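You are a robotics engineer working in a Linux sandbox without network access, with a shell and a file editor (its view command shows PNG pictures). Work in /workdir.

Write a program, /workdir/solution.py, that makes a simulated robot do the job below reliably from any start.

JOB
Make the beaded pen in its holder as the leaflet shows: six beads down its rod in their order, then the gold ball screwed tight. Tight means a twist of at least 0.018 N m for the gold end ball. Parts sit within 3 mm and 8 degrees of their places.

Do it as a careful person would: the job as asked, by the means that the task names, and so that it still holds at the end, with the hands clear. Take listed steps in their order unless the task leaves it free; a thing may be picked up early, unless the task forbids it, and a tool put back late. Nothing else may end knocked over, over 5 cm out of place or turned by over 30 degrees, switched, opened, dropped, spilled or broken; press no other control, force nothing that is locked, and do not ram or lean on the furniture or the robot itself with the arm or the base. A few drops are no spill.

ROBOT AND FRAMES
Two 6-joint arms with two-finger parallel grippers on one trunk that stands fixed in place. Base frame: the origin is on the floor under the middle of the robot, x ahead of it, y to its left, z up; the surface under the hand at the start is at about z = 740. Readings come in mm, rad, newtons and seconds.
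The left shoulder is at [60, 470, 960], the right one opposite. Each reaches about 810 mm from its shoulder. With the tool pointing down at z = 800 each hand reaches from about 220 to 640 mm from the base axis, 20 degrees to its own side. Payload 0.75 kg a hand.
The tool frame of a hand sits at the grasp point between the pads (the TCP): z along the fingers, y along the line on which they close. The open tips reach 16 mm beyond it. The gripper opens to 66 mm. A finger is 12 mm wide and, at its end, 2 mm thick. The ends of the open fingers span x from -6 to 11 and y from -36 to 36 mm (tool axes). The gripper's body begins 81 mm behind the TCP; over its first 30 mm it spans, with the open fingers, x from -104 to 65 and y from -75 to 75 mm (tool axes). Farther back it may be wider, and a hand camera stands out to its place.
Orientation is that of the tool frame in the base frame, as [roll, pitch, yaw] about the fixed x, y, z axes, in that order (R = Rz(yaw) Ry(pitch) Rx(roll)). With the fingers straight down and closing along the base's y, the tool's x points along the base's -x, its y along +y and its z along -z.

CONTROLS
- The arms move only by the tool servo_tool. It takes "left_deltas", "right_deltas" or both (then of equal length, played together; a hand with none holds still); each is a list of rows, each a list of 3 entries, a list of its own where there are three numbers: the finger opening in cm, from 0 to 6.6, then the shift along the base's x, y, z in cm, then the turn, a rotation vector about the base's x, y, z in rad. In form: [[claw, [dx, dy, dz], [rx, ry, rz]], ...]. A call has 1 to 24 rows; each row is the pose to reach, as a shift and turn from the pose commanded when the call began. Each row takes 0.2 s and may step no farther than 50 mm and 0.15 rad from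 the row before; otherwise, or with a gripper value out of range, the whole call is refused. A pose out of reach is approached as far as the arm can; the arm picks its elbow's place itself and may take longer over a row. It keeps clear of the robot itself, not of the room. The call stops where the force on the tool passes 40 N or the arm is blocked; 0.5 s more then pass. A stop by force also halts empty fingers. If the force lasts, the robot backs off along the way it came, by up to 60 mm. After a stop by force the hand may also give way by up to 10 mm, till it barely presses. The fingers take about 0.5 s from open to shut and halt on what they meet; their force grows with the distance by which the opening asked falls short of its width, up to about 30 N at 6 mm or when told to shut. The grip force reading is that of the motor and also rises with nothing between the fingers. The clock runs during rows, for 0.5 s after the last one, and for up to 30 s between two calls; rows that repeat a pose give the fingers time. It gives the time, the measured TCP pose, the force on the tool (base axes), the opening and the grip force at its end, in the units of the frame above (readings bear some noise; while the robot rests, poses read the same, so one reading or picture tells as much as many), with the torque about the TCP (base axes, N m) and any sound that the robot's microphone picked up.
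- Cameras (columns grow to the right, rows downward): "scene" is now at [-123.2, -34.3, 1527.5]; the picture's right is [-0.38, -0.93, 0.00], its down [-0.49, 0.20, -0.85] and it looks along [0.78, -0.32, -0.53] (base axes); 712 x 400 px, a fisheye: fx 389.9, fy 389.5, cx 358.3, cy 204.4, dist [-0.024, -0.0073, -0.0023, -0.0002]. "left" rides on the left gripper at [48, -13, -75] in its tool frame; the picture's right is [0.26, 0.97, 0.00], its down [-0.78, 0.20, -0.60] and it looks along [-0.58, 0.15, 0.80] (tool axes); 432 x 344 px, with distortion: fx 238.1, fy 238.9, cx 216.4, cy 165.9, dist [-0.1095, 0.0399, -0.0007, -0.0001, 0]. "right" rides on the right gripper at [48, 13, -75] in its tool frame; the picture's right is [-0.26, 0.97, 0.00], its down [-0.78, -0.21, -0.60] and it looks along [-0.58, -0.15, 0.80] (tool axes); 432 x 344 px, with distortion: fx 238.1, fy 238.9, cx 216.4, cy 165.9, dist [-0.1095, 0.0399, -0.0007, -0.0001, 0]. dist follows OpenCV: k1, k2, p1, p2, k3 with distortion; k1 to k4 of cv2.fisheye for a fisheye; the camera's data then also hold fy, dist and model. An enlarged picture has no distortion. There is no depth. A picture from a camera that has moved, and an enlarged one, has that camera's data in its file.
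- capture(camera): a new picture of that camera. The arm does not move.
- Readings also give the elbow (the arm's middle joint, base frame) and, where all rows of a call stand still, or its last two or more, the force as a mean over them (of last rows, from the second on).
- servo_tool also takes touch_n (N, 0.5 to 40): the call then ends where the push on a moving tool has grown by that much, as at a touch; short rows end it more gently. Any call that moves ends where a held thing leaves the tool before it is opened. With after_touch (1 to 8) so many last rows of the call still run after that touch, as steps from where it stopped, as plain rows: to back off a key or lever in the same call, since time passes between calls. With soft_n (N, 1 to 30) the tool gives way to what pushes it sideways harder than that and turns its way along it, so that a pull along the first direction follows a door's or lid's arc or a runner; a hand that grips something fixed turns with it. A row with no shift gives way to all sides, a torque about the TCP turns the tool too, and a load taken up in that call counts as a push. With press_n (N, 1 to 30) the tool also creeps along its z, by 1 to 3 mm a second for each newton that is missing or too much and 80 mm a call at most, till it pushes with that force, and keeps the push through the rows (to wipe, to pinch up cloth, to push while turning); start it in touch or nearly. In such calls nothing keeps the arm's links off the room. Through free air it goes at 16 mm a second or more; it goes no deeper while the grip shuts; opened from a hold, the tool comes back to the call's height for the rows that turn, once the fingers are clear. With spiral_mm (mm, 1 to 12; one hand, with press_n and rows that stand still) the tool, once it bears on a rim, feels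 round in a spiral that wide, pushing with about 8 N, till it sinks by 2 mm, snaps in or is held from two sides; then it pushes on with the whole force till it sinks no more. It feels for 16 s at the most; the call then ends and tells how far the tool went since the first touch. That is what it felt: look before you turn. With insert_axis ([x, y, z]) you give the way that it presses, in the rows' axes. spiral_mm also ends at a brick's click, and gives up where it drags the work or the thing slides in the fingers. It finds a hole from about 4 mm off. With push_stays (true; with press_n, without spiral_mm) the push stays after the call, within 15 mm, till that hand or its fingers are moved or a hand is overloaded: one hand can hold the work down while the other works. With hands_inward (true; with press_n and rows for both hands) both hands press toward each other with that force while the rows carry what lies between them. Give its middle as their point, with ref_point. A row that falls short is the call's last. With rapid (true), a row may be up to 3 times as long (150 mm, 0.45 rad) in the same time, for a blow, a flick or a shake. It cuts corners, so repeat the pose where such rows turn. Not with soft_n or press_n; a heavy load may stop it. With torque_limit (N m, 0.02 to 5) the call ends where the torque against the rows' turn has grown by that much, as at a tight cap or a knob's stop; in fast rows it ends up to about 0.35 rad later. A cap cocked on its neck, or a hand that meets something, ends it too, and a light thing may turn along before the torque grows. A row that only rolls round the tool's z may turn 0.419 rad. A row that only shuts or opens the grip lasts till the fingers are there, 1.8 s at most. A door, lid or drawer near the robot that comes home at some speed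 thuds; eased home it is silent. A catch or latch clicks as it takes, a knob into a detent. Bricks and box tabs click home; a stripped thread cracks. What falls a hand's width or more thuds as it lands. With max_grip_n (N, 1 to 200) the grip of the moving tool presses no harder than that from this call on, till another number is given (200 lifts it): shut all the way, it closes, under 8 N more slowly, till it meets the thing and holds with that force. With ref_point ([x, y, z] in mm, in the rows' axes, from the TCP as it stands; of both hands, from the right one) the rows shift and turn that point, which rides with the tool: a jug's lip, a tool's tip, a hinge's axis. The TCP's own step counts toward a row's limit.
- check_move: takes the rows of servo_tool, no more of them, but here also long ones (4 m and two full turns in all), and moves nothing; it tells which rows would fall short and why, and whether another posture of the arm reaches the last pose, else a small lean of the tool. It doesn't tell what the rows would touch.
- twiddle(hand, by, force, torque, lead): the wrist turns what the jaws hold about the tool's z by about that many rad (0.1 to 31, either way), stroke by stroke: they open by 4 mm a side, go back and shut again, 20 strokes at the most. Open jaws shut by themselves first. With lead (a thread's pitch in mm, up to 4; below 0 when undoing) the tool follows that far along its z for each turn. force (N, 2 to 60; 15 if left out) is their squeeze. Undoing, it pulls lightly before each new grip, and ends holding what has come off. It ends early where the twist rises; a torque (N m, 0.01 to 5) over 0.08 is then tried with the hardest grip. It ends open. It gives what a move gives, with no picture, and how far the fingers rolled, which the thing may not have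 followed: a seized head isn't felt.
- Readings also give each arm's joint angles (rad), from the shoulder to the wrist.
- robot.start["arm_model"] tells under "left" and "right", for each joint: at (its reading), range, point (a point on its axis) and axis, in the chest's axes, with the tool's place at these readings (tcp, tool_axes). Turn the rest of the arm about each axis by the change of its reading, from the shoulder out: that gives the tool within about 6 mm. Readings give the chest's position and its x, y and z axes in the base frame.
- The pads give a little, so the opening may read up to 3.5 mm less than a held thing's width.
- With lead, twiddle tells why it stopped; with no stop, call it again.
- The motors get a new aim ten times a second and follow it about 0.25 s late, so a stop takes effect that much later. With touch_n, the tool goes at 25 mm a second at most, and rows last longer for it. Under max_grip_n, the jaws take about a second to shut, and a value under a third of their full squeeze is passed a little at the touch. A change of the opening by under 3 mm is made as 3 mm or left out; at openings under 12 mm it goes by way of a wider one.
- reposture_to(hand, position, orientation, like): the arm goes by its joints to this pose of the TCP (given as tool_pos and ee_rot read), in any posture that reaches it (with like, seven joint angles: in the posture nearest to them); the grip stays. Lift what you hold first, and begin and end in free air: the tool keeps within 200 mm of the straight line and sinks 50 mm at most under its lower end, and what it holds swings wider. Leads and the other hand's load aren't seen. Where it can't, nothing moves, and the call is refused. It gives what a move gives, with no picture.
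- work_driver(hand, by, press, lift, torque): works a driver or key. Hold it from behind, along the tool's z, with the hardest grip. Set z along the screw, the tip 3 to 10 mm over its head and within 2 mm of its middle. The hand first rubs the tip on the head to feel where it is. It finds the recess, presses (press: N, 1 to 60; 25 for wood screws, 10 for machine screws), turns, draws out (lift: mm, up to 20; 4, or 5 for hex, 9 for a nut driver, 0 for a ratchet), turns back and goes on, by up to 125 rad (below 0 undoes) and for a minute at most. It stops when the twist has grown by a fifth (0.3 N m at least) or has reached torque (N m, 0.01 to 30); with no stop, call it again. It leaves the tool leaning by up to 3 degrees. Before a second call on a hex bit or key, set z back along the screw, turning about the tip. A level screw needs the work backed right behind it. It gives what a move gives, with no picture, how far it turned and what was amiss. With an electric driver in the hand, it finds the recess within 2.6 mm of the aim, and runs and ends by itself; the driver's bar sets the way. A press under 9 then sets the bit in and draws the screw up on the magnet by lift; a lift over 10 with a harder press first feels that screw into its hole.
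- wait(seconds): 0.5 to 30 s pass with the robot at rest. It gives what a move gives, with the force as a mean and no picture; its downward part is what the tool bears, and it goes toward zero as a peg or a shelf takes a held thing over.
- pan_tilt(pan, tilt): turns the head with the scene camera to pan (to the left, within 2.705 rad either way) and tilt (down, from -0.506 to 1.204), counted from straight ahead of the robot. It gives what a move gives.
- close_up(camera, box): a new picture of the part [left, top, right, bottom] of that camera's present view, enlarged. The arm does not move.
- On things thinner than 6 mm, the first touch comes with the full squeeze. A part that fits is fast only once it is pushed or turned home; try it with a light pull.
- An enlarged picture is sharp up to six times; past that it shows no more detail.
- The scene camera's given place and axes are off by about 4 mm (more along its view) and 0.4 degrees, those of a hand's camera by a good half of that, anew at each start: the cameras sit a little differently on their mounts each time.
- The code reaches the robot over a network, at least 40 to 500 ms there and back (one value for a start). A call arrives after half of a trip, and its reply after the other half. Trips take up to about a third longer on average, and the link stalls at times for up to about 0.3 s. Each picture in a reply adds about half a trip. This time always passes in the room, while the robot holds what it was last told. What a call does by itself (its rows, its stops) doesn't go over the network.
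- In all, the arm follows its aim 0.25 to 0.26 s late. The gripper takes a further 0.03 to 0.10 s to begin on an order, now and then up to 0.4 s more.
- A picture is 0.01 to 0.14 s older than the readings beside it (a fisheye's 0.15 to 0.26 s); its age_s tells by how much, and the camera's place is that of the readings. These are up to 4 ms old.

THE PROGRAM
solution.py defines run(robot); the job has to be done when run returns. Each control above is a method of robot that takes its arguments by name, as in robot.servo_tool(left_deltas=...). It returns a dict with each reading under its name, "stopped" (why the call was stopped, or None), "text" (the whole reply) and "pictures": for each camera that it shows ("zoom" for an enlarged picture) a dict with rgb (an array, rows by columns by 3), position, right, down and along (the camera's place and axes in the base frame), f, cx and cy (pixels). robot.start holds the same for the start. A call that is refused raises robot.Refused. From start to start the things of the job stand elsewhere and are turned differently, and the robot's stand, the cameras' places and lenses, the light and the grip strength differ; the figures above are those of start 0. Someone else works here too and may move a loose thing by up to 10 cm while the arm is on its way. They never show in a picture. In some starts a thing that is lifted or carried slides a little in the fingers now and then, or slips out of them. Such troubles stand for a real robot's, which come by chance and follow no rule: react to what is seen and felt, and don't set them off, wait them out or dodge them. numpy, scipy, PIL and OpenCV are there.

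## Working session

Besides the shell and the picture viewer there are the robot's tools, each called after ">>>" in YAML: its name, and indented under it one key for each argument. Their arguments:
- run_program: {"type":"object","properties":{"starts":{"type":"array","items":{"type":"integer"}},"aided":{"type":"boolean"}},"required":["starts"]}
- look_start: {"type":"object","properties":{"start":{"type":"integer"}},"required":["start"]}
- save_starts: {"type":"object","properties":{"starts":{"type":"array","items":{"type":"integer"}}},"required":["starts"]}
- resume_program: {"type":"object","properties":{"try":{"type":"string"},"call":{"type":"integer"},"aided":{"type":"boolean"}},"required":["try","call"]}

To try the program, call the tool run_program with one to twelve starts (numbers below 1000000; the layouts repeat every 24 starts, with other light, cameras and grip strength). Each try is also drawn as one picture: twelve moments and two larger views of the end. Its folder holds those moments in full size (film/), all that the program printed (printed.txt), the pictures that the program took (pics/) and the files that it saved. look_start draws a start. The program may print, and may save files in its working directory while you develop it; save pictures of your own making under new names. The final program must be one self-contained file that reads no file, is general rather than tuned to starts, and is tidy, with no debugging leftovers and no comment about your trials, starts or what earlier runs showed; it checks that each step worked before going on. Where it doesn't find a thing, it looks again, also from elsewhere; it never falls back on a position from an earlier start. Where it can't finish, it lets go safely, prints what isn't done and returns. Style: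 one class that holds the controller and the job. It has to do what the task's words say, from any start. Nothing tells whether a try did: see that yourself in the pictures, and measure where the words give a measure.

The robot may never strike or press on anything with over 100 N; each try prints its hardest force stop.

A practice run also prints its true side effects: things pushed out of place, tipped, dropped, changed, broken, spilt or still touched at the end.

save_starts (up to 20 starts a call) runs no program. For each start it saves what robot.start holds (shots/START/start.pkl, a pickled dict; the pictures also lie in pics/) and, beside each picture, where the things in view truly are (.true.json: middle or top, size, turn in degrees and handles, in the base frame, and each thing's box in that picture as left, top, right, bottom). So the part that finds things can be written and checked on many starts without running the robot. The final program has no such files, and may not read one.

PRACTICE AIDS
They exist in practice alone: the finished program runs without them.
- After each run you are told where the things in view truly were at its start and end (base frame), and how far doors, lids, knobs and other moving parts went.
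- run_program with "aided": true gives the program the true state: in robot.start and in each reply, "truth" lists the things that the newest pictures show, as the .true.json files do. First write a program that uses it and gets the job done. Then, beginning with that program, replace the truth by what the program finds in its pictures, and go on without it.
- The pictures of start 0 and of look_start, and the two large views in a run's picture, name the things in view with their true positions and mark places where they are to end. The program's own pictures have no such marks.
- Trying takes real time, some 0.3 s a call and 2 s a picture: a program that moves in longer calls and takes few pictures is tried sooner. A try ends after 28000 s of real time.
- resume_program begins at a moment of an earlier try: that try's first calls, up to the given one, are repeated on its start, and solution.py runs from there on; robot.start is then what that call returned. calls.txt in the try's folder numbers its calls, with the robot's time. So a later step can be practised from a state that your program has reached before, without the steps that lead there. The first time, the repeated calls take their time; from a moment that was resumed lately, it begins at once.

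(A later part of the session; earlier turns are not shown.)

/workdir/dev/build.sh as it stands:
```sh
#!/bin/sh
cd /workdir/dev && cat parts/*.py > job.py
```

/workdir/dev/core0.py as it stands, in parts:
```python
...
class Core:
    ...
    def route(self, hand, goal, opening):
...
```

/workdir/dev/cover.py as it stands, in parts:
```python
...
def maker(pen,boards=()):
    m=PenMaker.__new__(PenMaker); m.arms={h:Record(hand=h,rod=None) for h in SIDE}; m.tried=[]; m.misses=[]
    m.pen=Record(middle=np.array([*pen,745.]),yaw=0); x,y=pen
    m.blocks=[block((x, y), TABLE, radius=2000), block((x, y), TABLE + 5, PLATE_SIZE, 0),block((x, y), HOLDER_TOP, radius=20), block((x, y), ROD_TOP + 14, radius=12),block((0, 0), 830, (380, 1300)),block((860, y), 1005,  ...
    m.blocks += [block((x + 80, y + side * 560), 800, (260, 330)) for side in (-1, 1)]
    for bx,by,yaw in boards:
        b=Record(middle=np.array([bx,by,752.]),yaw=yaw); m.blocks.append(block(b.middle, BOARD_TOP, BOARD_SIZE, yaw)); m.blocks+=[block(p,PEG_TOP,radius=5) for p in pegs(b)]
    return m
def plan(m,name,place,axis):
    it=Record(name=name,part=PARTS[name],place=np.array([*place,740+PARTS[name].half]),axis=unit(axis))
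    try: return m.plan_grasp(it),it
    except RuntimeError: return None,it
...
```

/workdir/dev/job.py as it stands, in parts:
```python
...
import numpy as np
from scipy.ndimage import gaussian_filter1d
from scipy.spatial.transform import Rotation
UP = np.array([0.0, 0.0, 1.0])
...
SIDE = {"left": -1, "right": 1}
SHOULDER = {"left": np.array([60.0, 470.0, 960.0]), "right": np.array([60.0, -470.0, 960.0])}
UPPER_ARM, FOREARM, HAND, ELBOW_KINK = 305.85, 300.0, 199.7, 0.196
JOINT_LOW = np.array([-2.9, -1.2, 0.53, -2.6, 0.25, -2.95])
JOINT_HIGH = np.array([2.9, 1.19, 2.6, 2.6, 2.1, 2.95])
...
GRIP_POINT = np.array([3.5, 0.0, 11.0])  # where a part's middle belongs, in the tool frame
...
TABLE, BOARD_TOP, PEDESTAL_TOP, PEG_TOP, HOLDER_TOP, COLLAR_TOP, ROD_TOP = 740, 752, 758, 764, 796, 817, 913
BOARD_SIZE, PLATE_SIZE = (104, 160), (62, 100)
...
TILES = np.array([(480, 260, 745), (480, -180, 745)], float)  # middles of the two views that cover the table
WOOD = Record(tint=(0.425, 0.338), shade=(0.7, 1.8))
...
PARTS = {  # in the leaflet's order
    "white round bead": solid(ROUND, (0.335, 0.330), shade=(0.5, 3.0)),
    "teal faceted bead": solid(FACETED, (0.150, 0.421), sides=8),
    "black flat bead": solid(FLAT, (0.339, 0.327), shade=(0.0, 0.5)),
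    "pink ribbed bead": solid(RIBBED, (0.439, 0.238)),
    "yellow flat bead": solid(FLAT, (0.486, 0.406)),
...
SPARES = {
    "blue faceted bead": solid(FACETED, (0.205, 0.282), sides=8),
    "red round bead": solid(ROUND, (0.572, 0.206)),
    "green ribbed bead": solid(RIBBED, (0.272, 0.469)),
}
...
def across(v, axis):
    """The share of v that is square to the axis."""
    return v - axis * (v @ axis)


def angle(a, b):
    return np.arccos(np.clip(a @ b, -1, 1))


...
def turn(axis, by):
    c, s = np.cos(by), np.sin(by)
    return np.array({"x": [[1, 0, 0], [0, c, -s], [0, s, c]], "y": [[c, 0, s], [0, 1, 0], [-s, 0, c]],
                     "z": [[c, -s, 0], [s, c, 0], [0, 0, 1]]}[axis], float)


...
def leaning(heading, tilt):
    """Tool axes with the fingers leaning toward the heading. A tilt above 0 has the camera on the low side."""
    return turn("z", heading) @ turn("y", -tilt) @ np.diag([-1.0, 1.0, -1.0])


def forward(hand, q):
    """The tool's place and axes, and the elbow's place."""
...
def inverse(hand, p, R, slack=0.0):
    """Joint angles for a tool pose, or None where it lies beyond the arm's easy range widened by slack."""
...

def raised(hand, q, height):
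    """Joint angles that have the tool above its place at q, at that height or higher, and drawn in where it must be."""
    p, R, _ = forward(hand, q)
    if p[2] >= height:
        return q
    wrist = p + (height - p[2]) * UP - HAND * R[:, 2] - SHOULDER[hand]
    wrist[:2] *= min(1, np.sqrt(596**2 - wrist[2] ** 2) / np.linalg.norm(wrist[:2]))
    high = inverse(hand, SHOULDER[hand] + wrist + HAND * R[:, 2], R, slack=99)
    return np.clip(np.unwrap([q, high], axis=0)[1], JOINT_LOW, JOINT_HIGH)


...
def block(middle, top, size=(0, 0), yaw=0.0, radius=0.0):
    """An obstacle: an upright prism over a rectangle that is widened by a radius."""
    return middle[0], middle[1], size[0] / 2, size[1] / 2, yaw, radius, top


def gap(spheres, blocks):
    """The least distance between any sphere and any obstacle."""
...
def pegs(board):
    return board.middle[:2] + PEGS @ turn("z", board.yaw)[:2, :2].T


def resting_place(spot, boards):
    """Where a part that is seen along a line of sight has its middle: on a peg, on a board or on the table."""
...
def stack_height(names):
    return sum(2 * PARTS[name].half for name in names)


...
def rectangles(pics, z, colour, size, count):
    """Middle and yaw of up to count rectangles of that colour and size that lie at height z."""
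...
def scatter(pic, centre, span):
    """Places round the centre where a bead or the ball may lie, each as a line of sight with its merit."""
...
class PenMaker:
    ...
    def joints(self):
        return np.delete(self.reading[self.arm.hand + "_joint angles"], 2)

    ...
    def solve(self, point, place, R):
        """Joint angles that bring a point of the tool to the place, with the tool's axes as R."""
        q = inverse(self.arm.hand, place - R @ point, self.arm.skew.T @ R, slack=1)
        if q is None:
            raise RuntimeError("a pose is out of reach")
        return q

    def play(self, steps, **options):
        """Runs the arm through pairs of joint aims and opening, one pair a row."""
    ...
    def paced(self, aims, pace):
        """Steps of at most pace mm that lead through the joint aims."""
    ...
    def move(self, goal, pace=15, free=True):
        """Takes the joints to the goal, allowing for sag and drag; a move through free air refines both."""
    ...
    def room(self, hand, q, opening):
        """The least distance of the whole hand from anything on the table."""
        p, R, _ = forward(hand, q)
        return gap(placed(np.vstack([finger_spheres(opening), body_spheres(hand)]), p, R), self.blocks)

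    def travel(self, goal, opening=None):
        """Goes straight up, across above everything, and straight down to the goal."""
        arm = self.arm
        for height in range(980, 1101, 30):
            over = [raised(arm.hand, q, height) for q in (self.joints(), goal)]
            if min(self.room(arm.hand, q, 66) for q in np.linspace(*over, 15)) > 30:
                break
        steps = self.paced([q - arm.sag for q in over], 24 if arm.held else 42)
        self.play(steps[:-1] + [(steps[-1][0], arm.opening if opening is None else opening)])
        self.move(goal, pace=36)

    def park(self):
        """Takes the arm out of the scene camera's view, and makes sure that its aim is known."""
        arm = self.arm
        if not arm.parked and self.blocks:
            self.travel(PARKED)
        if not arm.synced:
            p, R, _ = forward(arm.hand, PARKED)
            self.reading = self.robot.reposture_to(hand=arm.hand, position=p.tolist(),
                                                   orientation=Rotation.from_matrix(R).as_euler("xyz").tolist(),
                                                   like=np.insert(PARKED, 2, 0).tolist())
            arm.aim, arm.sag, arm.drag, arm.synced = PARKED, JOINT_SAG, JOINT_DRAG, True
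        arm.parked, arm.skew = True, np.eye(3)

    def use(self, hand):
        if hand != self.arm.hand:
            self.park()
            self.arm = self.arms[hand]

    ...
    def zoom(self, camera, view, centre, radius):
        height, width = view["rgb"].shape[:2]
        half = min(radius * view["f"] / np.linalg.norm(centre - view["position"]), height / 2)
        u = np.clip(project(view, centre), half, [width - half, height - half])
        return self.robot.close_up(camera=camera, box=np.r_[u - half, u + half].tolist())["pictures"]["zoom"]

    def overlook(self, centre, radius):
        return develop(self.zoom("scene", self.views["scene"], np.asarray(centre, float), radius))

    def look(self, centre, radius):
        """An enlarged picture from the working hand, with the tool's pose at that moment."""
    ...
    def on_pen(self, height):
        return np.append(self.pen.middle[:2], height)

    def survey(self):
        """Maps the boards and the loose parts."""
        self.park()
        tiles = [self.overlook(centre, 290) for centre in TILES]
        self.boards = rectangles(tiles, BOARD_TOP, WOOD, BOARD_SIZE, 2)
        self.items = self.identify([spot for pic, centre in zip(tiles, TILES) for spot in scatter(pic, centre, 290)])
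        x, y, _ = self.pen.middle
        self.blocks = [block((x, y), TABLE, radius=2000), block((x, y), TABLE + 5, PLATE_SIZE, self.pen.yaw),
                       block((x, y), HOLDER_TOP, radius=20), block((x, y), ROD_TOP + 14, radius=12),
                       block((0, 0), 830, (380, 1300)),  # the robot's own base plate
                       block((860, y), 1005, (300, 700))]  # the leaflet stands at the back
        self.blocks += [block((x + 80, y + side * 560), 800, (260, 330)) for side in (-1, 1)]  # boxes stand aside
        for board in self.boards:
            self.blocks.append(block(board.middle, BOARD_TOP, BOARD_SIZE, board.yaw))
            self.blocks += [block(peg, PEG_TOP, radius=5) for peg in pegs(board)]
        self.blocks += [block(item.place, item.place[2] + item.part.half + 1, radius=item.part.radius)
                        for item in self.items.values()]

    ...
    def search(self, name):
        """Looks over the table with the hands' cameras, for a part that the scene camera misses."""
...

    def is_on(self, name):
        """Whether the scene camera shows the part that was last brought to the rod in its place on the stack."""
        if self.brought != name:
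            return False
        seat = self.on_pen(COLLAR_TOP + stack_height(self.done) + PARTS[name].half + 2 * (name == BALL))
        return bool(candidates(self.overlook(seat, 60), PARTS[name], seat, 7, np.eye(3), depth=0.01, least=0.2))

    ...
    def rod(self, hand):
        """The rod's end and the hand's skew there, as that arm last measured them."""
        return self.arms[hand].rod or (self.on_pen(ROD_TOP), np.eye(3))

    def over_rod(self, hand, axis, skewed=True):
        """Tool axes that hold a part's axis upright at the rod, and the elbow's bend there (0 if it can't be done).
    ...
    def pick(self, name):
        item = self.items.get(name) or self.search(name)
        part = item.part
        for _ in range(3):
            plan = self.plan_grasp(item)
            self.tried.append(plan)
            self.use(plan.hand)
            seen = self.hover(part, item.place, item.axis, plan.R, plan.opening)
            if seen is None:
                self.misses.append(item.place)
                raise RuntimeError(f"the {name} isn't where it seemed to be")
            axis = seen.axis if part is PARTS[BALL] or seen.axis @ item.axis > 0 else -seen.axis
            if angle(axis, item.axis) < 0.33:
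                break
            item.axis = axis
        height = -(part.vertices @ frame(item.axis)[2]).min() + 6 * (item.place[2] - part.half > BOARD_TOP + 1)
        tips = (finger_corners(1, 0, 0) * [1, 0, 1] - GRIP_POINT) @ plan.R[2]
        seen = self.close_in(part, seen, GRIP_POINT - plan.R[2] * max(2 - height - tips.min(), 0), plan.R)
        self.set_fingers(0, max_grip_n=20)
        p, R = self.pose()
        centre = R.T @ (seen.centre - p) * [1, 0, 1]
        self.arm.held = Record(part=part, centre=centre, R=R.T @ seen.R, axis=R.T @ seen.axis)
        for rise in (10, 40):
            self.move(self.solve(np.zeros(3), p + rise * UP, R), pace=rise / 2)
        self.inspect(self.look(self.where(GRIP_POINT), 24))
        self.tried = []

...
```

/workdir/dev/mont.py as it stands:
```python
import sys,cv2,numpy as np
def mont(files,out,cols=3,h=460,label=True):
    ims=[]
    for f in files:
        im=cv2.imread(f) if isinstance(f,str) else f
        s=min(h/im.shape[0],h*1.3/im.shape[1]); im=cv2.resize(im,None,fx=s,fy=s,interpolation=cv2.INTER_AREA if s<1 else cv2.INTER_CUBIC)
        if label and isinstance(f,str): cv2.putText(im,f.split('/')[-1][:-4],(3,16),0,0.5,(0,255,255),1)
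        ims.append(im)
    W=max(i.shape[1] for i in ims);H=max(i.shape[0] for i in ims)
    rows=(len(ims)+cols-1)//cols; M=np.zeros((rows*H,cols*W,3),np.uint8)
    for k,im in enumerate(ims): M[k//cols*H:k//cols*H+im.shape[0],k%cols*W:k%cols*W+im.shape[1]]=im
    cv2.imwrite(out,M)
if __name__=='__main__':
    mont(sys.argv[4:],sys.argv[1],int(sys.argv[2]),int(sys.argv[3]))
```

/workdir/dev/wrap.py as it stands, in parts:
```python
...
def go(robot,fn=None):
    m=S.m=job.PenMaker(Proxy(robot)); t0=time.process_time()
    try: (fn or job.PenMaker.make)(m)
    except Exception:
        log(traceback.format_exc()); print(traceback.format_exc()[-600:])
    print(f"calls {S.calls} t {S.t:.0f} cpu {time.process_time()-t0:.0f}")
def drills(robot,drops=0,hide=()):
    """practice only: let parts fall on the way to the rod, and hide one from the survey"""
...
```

```bash
cd /workdir && grep -v "= move" runs/031_start36/log.txt | awk '$1>=50' | grep -E "survey|recog|plan_grasp|identify|is_on|RAISE" | sed -E 's/(purp|teal|blac|pink|yell|gold|blue|gree|red )\[[-0-9 ]+\][0-9.]+ ?//g' | cut -c1-150 | uniq | head -40; echo; grep -v "= move" runs/031_start40/log.txt | awk '$1>=35 && $1<=75' | grep -E "survey|recog|plan_grasp|identify|is_on" | sed -E 's/(purp|teal|blac|pink|yell|gold|blue|gree|red )\[[-0-9 ]+\][0-9.]+ ?//g' | cut -c1-150; grep -h FACES runs/031_*/log.txt
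```

```text
  53   77.7   RAISE RuntimeError('drill drop at row 12/13 z=[475.9 -42.9 975.9]')
  53   77.7  RAISE RuntimeError('drill drop at row 12/13 z=[475.9 -42.9 975.9]')
  57   81.3  = survey pen=[466.0 -38.0] boards=2 whit[478 508 749]0.35
  58   81.3  = is_on whit False whit@58:[520.0, -53.0, 748.0] t0 y-125
  58   81.3   = plan_grasp left heading=-15 radial=5 tilt=37 op=32.91454466805902 merit=-181.5
  61   94.4   recog #9 whit NONE
  62   94.4   recog #10 whit NONE
  62   94.4   RAISE RuntimeError("the white round bead isn't where it seemed to be")
  62   94.4  RAISE RuntimeError("the white round bead isn't where it seemed to be")
  66  100.1  = survey pen=[466.0 -38.0] boards=2 whit[492 426 748]0.34
  67  100.1  = is_on whit False whit@67:[520.0, -53.0, 748.0] t0 y-125
  67  100.1   = plan_grasp left heading=82 radial=-6 tilt=37 op=32.91454466805902 merit=-181.5
  70  113.9   recog #11 whit NONE
  71  113.9   recog #12 whit NONE
  71  113.9   RAISE RuntimeError("the white round bead isn't where it seemed to be")
  71  113.9  RAISE RuntimeError("the white round bead isn't where it seemed to be")
  75  121.0  = survey pen=[466.0 -38.0] boards=2 whit[499 -496 748]0.33
  76  121.0  = is_on whit False whit@76:[520.0, -53.0, 748.0] t0 y-125
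  76  121.0   = plan_grasp right heading=-83 radial=-3 tilt=37 op=32.91454466805902 merit=-178.6
  79  133.7   recog #13 whit NONE
  80  133.7   recog #14 whit NONE
  80  133.7   RAISE RuntimeError("the white round bead isn't where it seemed to be")
  80  133.7  RAISE RuntimeError("the white round bead isn't where it seemed to be")
  84  140.6  = survey pen=[466.0 -38.0] boards=2 whit[644 405 748]0.27
  85  140.6  = is_on whit False whit@85:[520.0, -53.0, 748.0] t0 y-125
  85  140.6   = plan_grasp left heading=68 radial=-6 tilt=32 op=25.914544668059023 merit=-156.5
  88  154.1   recog #15 whit NONE
  89  154.1   recog #16 whit NONE
  89  154.1   RAISE RuntimeError("the white round bead isn't where it seemed to be")
  89  154.1  RAISE RuntimeError("the white round bead isn't where it seemed to be")
  93  160.8  = survey pen=[466.0 -38.0] boards=2 whit[710 73 748]0.27
  94  160.8  = is_on whit False whit@94:[520.0, -53.0, 748.0] t0 y-125
  94  160.8   RAISE RuntimeError('the white round bead is out of reach')
  94  160.8  RAISE RuntimeError('the white round bead is out of reach')
  96  160.8  = survey pen=[466.0 -38.0] boards=2 whit[617 -55 748]0.27
  97  160.8  = is_on whit False whit@97:[520.0, -53.0, 748.0] t0 y-125
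  97  160.8   = plan_grasp right heading=45 radial=37 tilt=37 op=32.91454466805902 merit=24.0
 100  181.7   recog #17 whit NONE
 101  181.7   recog #18 whit NONE
 101  181.7   RAISE RuntimeError("the white round bead isn't where it seemed to be")

  37   68.6  = survey pen=[482.0 156.0] boards=2 whit[517 -343 748]0.42
  37   68.6  = is_on whit False whit@37:[545.0, 170.0, 748.0] t0 y117
  37   68.6   = plan_grasp right heading=15 radial=16 tilt=22 op=32.91454466805902 merit=-240.4
  40   82.1   recog #5 whit NONE
  41   82.1   recog #6 whit NONE
  45   89.2  = survey pen=[482.0 156.0] boards=2 whit[506 -385 748]0.43
  45   89.2  = is_on whit False whit@45:[545.0, 170.0, 748.0] t0 y117
  45   89.2   = plan_grasp right heading=-0 radial=11 tilt=42 op=32.91454466805902 merit=-195.4
  48  101.1   recog #7 whit NONE
  49  101.1   recog #8 whit NONE
  53  108.3  = survey pen=[482.0 156.0] boards=2 whit[559 166 748]0.45
  53  108.3  = is_on whit False whit@53:[545.0, 170.0, 748.0] t0 y117
  53  108.3   = plan_grasp left heading=-83 radial=-31 tilt=32 op=32.91454466805902 merit=24.6
  56  122.8   recog #9 whit d=[-9.4 4.8 6.7] tool=[18.0 -7.8 50.8] axis=[1.8 3.3]+ sc=0.51 hole=0.81 0.7s
 160  258.3   FACES left 18.118061182934692 [0.0 -1.0 -0.0]
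 307  593.7   FACES left 16.3443677249485 [0.0 -1.0 -0.0]
 234  390.0   FACES right 11.205665839890289 [0.0 1.0 -0.0]
 187  322.6   FACES right 18.00768787213831 [-0.0 -1.0 -0.0]
 393  608.3   FACES left 7.191860517745544 [-0.0 -1.0 0.2]
```

```bash
cd /workdir && ls runs/031_start36/pics | head -50 | tr '\n' ' '; ls runs/031_start36/pics | wc -l; sed -n 54,60p runs/031_start36/calls.txt; ls runs/031_start40/dbg | head -14 | tr '\n' ' '
```

```text
000_left.json 000_left.png 000_right.json 000_right.png 000_scene.json 000_scene.png 004_zoom.json 004_zoom.png 007_zoom.json 007_zoom.png 011_zoom.json 011_zoom.png 013_zoom.json 013_zoom.png 016_scene.json 016_scene.png 017_zoom.json 017_zoom.png 018_zoom.json 018_zoom.png 019_zoom.json 019_zoom.png 020_zoom.json 020_zoom.png 025_zoom.json 025_zoom.png 028_zoom.json 028_zoom.png 037_zoom.json 037_zoom.png 039_zoom.json 039_zoom.png 044_zoom.json 044_zoom.png 045_zoom.json 045_zoom.png 049_zoom.json 049_zoom.png 051_zoom.json 051_zoom.png 056_zoom.json 056_zoom.png 061_zoom.json 061_zoom.png 067_zoom.json 067_zoom.png 068_zoom.json 068_zoom.png 069_zoom.json 069_zoom.png 110
54 80.3 s servo_tool
55 81.3 s servo_tool
56 81.4 s close_up
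57 81.6 s close_up
58 89.9 s close_up
59 92.4 s servo_tool
60 94.4 s servo_tool
001.pkl 001_22_rod.jpg 002.pkl 002_24_rod.jpg 003.pkl 003_32_recog_whit.jpg 004.pkl 004_33_recog_whit.jpg 005.pkl 005_40_recog_whit.jpg 006.pkl 006_41_recog_whit.jpg 007.pkl 007_48_recog_whit.jpg 
```

```bash
cd /workdir && python3 - <<'E'
import glob,cv2
for r in ('031_start36','031_start40'):
    print([f[-12:-9] for f in sorted(glob.glob(f'runs/{r}/pics/*zoom.png')) if cv2.imread(f).shape[0]>500][:16])
E
python3 dev/mont.py /tmp/m1.png 2 712 runs/031_start36/pics/06[78]_zoom.png
```

```text
['017', '018', '019', '020', '044', '045', '067', '068', '069', '078', '079', '081', '091', '092', '093', '102']
['018', '019', '020', '021', '034', '035', '044', '045', '054', '055', '064', '065', '107', '108', '109', '111']
```

View /tmp/m1.png

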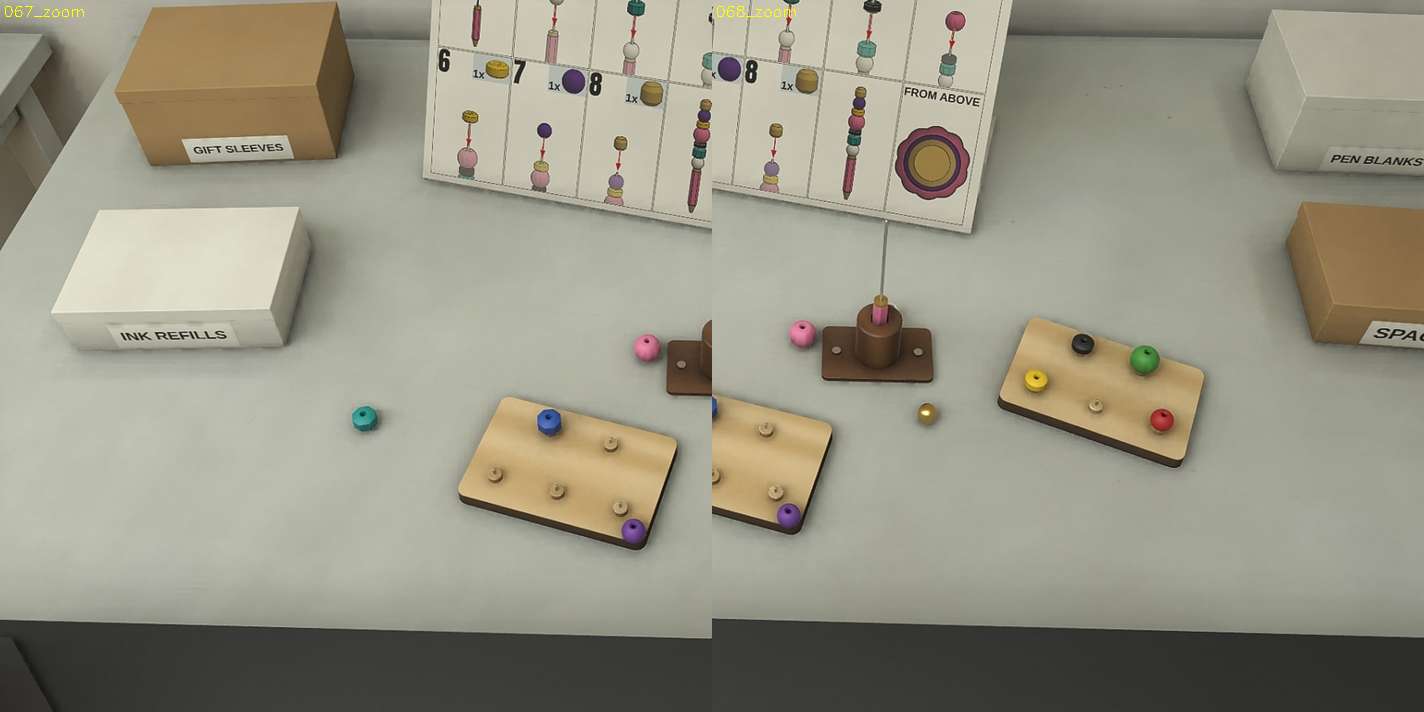

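```bash
cd /workdir && cat > /tmp/sk.py <<'E'
import re,glob,numpy as np
np.set_printoptions(precision=0,suppress=True)
offs=[]
for f in sorted(glob.glob('runs/029_*/log.txt')+glob.glob('runs/03[01]_*/log.txt')):
    L=open(f).read().splitlines(); sk={}; hand=None; scene={}; n=0; out=[]
    for i,l in enumerate(L):
        m=re.search(r'> find_rod (\w)',l)
        if m: hand=m[1]
        m=re.search(r'= find_rod .*skew=\[(.*?)\]',l)
        if m: sk[hand]=np.array(m[1].split(),float)
        if '= survey' in l: scene={a:np.array(b.split(),float) for a,b,c in re.findall(r'(\w+ ?)\[([-\d ]+)\](\d\.\d+)',l) if float(c)>.55}
        if '> search' in l: n=0
        if '= identify' in l:
            n+=1; d=[scene[a]-np.array(b.split(),float) for a,b,c in re.findall(r'(\w+ ?)\[([-\d ]+)\](\d\.\d+)',l) if float(c)>.5 and a in scene]
            if d and n<=2 and len(out)<2 and 'l' in sk: out.append(f"need {np.median(d,0)[:2]} skew gives {np.cross(np.radians(sk['l']),[0,0,-290])[:2]}")
        m=re.search(r'recog #\d+ \w+ d=\[(.*?)\]',l)
        if m and 'plan_grasp' in ''.join(L[i-3:i]): offs.append(np.linalg.norm(np.array(m[1].split(),float)[:2]))
    if out: print(f[5:-8],*out,sep=' | ')
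print(len(offs),np.percentile(offs,[50,80,90,95,98,100]))
E
python3 /tmp/sk.py
```

```text
029_start0 | need [-2. 24.] skew gives [-5. 11.]
029_start1 | need [-30.  -2.] skew gives [-9.  8.] | need [-21. -17.] skew gives [-9.  8.]
029_start11 | need [-1.  6.] skew gives [-1.  1.]
029_start2 | need [-6. 41.] skew gives [ 4. 23.] | need [-4. 23.] skew gives [ 4. 23.]
029_start3 | need [-12.  23.] skew gives [-19.  -6.] | need [-26.  -2.] skew gives [-19.  -6.]
029_start5 | need [9. 0.] skew gives [14. 17.]
029_start7 | need [-5. 11.] skew gives [1. 3.] | need [-6. 11.] skew gives [1. 3.]
029_start9 | need [ -4. -21.] skew gives [ -5. -19.] | need [  3. -24.] skew gives [ -5. -19.]
030_start25 | need [-25.  -6.] skew gives [-7.  3.]
030_start26 | need [ 2. 20.] skew gives [ 4. 23.] | need [-10.  15.] skew gives [ 4. 23.]
031_start37 | need [12.  3.] skew gives [ 4. -1.] | need [11.  0.] skew gives [ 4. -1.]
031_start39 | need [-28. -11.] skew gives [-1. -0.] | need [-14. -18.] skew gives [-1. -0.]
262 [ 9. 14. 18. 21. 28. 41.]
```

```bash
cd /workdir && cp dev/parts/3_job.py /tmp/3_job_031.py && cp dev/parts/1_head.py /tmp/1_head_031.py && python3 - <<'E'
def sub(p,pairs):
    s=open(p).read()
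    for a,b in pairs:
        assert s.count(a)>=1,(p,a)
        s=s.replace(a,b)
    open(p,'w').write(s)
sub('dev/parts/1_head.py',[
('from scipy.ndimage import gaussian_filter1d','from scipy.ndimage import gaussian_filter1d, maximum_filter1d'),
('''def raised(hand, q, height):
    """Joint angles that have the tool above its place at q, at that height or higher, and drawn in where it must be."""
    p, R, _ = forward(hand, q)
    if p[2] >= height:
        return q
''','''def levelled(hand, q, height):
    """Joint angles that have the tool at that height above or below its place at q, drawn in where it must be."""
    p, R, _ = forward(hand, q)
'''),
('''    high = inverse(hand, SHOULDER[hand] + wrist + HAND * R[:, 2], R, slack=99)
    return np.clip(np.unwrap([q, high], axis=0)[1], JOINT_LOW, JOINT_HIGH)
''','''    there = inverse(hand, SHOULDER[hand] + wrist + HAND * R[:, 2], R, slack=99)
    return np.clip(np.unwrap([q, there], axis=0)[1], JOINT_LOW, JOINT_HIGH)


def raised(hand, q, height):
    return q if forward(hand, q)[0][2] >= height else levelled(hand, q, height)
'''),
])
s=open('dev/parts/3_job.py').read()
a=s.index('    def travel(self'); b=s.index('    def park(self')
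s=s[:a]+'''    def route(self, start, goal):
        """Joint angles that lead from above the start to above the goal, clear of everything.

        A held part keeps as low as is safe, so that it won't bounce far if it slips.
        """
        hand = self.arm.hand
        for height in range(980, 1101, 30):
            high = np.linspace(raised(hand, start, height), raised(hand, goal, height), 15)
            if min(self.room(hand, q, 66) for q in high) > 30:
                break
        if not self.arm.held:
            return high
        lanes = np.linspace(np.linspace(levelled(hand, start, 850), levelled(hand, goal, 850), 15), high, 7)
        lowest = [next((k for k in range(6) if self.room(hand, lanes[k, i], 30) > 45), 6) for i in range(15)]
        return lanes[maximum_filter1d(lowest, 3), range(15)]

    def travel(self, goal, opening=None):
        """Goes straight up, across, and straight down to the goal."""
        arm = self.arm
        steps = self.paced(self.route(self.joints(), goal) - arm.sag, 24 if arm.held else 42)
        self.play(steps[:-1] + [(steps[-1][0], arm.opening if opening is None else opening)])
        self.move(goal, pace=36)

'''+s[b:]
a=s.index('    def survey(self'); b=s.index('    def is_on(self')
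s=s[:a]+'''    def surroundings(self):
        """Zones to keep out of: the robot's own base plate, the leaflet at the back and the boxes on both sides."""
        x, y, _ = self.pen.middle
        return [block((0, 0), 830, (380, 1300)), block((860, y), 1005, (300, 700)),
                *[block((x + 80, y + side * 560), 800, (260, 330)) for side in (-1, 1)]]

    def survey(self):
        """Maps the boards and the loose parts."""
        self.park()
        tiles = [self.overlook(centre, 290) for centre in TILES]
        self.boards = rectangles(tiles, BOARD_TOP, WOOD, BOARD_SIZE, 2)
        self.items = self.identify([spot for pic, centre in zip(tiles, TILES) for spot in scatter(pic, centre, 290)])
        pen = self.pen.middle
        self.blocks = [block(pen, TABLE, radius=2000), block(pen, TABLE + 5, PLATE_SIZE, self.pen.yaw),
                       block(pen, HOLDER_TOP, radius=20), block(pen, ROD_TOP + 14, radius=12), *self.surroundings()]
        for board in self.boards:
            self.blocks.append(block(board.middle, BOARD_TOP, BOARD_SIZE, board.yaw))
            self.blocks += [block(peg, PEG_TOP, radius=5) for peg in pegs(board)]
        self.blocks += [block(item.place, item.place[2] + item.part.half + 1, radius=item.part.radius)
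                        for item in self.items.values()]

    def identify(self, spots):
        """The likeliest place of each part that is still loose, from lines of sight to things that resemble one."""
        kept, items = [], {}
        for spot in sorted(spots, key=lambda s: -s.merit):
            spot.part = {**PARTS, **SPARES}[spot.name]
            spot.place, spot.axis = resting_place(spot, self.boards), UP
            if all(np.linalg.norm(across(spot.place - other.place, spot.sight)) > 12 for other in kept):
                kept.append(spot)
        pen = [self.on_pen(z) for z in range(HOLDER_TOP, COLLAR_TOP + int(stack_height(self.done)) + 5, 4)]
        for spot in kept:
            spot.merit *= 0.4 ** any(np.linalg.norm(across(p - spot.origin, spot.sight)) < 11 for p in pen)
            spot.merit *= 0.35 ** (gap(np.array([[*spot.place, 0]]), self.surroundings()) < 0)  # print, most likely
            spot.merit *= 0.5 ** sum(np.linalg.norm(spot.place - miss) < 15 for miss in self.misses)
        for spot in sorted(kept, key=lambda s: -s.merit):
            if spot.merit > 0.16 and spot.name not in self.done:
                items.setdefault(spot.name, spot)
        return items

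    def search(self, name):
        """Where a loose part lies. While the scene camera leaves doubt, the hands' cameras look over the table."""
        found = [self.items[name]] if name in self.items else []
        for hand, distance, waist in product(SIDE, (620, 400), (0.9, 0.55, 0.2)):
            if any(item.merit > 0.36 for item in found):
                break
            self.use(hand)
            self.arm.skew, heading = self.rod(hand)[1], SIDE[hand] * waist
            centre = np.append(SHOULDER[hand][:2], TABLE) + turn("z", heading)[:, 0] * distance
            R = leaning(heading, -0.3)
            self.travel(self.solve(GRIP_POINT, centre + R @ [220, 0, -194], R), opening=66)
            found += filter(None, [self.identify(scatter(self.look(centre, 190), centre, 190)).get(name)])
        if not found:
            raise RuntimeError(f"the {name} is nowhere to be seen")
        return max(found, key=lambda item: item.merit)

'''+s[b:]
open('dev/parts/3_job.py','w').write(s)
sub('dev/parts/3_job.py',[
('item = self.items.get(name) or self.search(name)','item = self.search(name)'),
('''            if angle(axis, item.axis) < 0.33:
                break
            item.axis = axis
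''','''            off = across(seen.centre - item.place, UP)
            if angle(axis, item.axis) < 0.33 and np.linalg.norm(off) < 28:
                break
            item.axis = axis if angle(axis, item.axis) > 0.33 else item.axis
            item.place = item.place + off * (np.linalg.norm(off) > 28)
'''),
])
E
sh dev/build.sh; awk 'length>120{print FILENAME": "FNR": "length}' dev/job.py
cat > dev/routes.py <<'E'
import sys; sys.path.insert(0,'/workdir/dev')
from cover import *
rng=np.random.default_rng(1); out=[]
for k in range(150):
    pen=(rng.choice([475,525]),rng.choice([-40,10,60,110,160])); m=maker(pen,[(pen[0],pen[1]+185,0),(pen[0]-20,pen[1]-190,.4)])
    place=(rng.uniform(300,620),pen[1]+rng.uniform(-300,320))
    if np.hypot(place[0]-pen[0],place[1]-pen[1])<55: continue
    p,it=plan(m,'white round bead',place,UP)
    if not p or p.merit<-20: continue
    m.arm=Record(hand=p.hand,held=True,aim=None,opening=0)
    start=inverse(p.hand,it.place+40*UP-p.R@GRIP_POINT,p.R,slack=1)
    R,bend=m.over_rod(p.hand,p.R.T@UP)
    goal=inverse(p.hand,m.on_pen(ROD_TOP+28)-R@GRIP_POINT,R,slack=1) if bend>.6 else inverse(p.hand,np.array([400,0,783.])-leaning(SIDE[p.hand]*.9,.5)@GRIP_POINT,leaning(SIDE[p.hand]*.9,.5))
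    if start is None or goal is None: continue
    res=[]
    for held in (True,False):
        m.arm.held=held; r=m.route(start,goal); m.arm.aim=start
        qs=np.array([q for q,_ in m.paced(r,8)]); P=np.array([forward(p.hand,q)[0] for q in qs]); rooms=np.array([m.room(p.hand,q,20) for q in qs])
        first=np.argmax(np.linalg.norm(qs-r[0],axis=1)<np.linalg.norm(qs-r[0],axis=1).min()+1e-9)
        res+=[rooms[first:].min(),rooms[:first+1].min(),np.linalg.norm(np.diff(P,axis=0),axis=1).sum(),np.mean(P[:,2]>900)*100,qs[:,4].min()]
    out.append(res)
np.set_printoptions(precision=2,suppress=True,linewidth=160); print(len(out),'low: room, room in rise, length, %high, min q4 | high: same'); print(np.percentile(out,[0,5,50,95,100],axis=0))
E
time python3 dev/routes.py
```

```text
139 low: room, room in rise, length, %high, min q4 | high: same
[[ 22.95   8.9  112.47   0.     0.25  22.96   8.61 236.62  60.61   0.3 ]
 [ 26.23  24.67 230.46   0.     0.4   26.23  23.71 246.73  62.82   0.41]
 [ 34.65  44.28 313.5   51.02   0.7   34.65  42.42 365.05  74.47   0.75]
 [ 61.99  49.3  458.41  66.67   1.05 117.37  49.14 515.55  81.85   1.05]
 [ 72.05  49.61 512.3   70.73   1.18 150.86  49.49 561.34  83.33   1.18]]
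real	1m16.792s
user	1m13.769s
sys	0m0.109s
```

```bash
cd /workdir && python3 - <<'E'
p='dev/parts/3_job.py'; s=open(p).read()
a='''            if angle(axis, item.axis) < 0.33 and np.linalg.norm(off) < 28:
                break
            item.axis = axis if angle(axis, item.axis) > 0.33 else item.axis
            item.place = item.place + off * (np.linalg.norm(off) > 28)
'''
assert a in s
s=s.replace(a,'''            if angle(axis, item.axis) > 0.33:
                item.axis = axis
            elif np.linalg.norm(off) > 28:
                item.place = item.place + off
            else:
                break
''')
s=s.replace('''        item = self.search(name)
        part = item.part
        for _ in range(3):
''','''        """Lifts a part. The grasp is planned anew if the part lies otherwise than it seemed from afar."""
        item = self.search(name)
        part = item.part
        for _ in range(4):
''')
open(p,'w').write(s)
E
sh dev/build.sh; cat > solution.py <<'E'
import sys; sys.path.insert(0,'/workdir/dev')
import wrap
def run(robot):
    wrap.drills.seed=11
    wrap.drills(robot,drops=1)
    wrap.go(robot)
E
python3 -c "
import sys; sys.path.insert(0,'dev'); import wrap"; python3 -c "print([s%24 for s in (26,11,40,60,61,63,62,65,66,67)])"
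```

```text
[2, 11, 16, 12, 13, 15, 14, 17, 18, 19]
```

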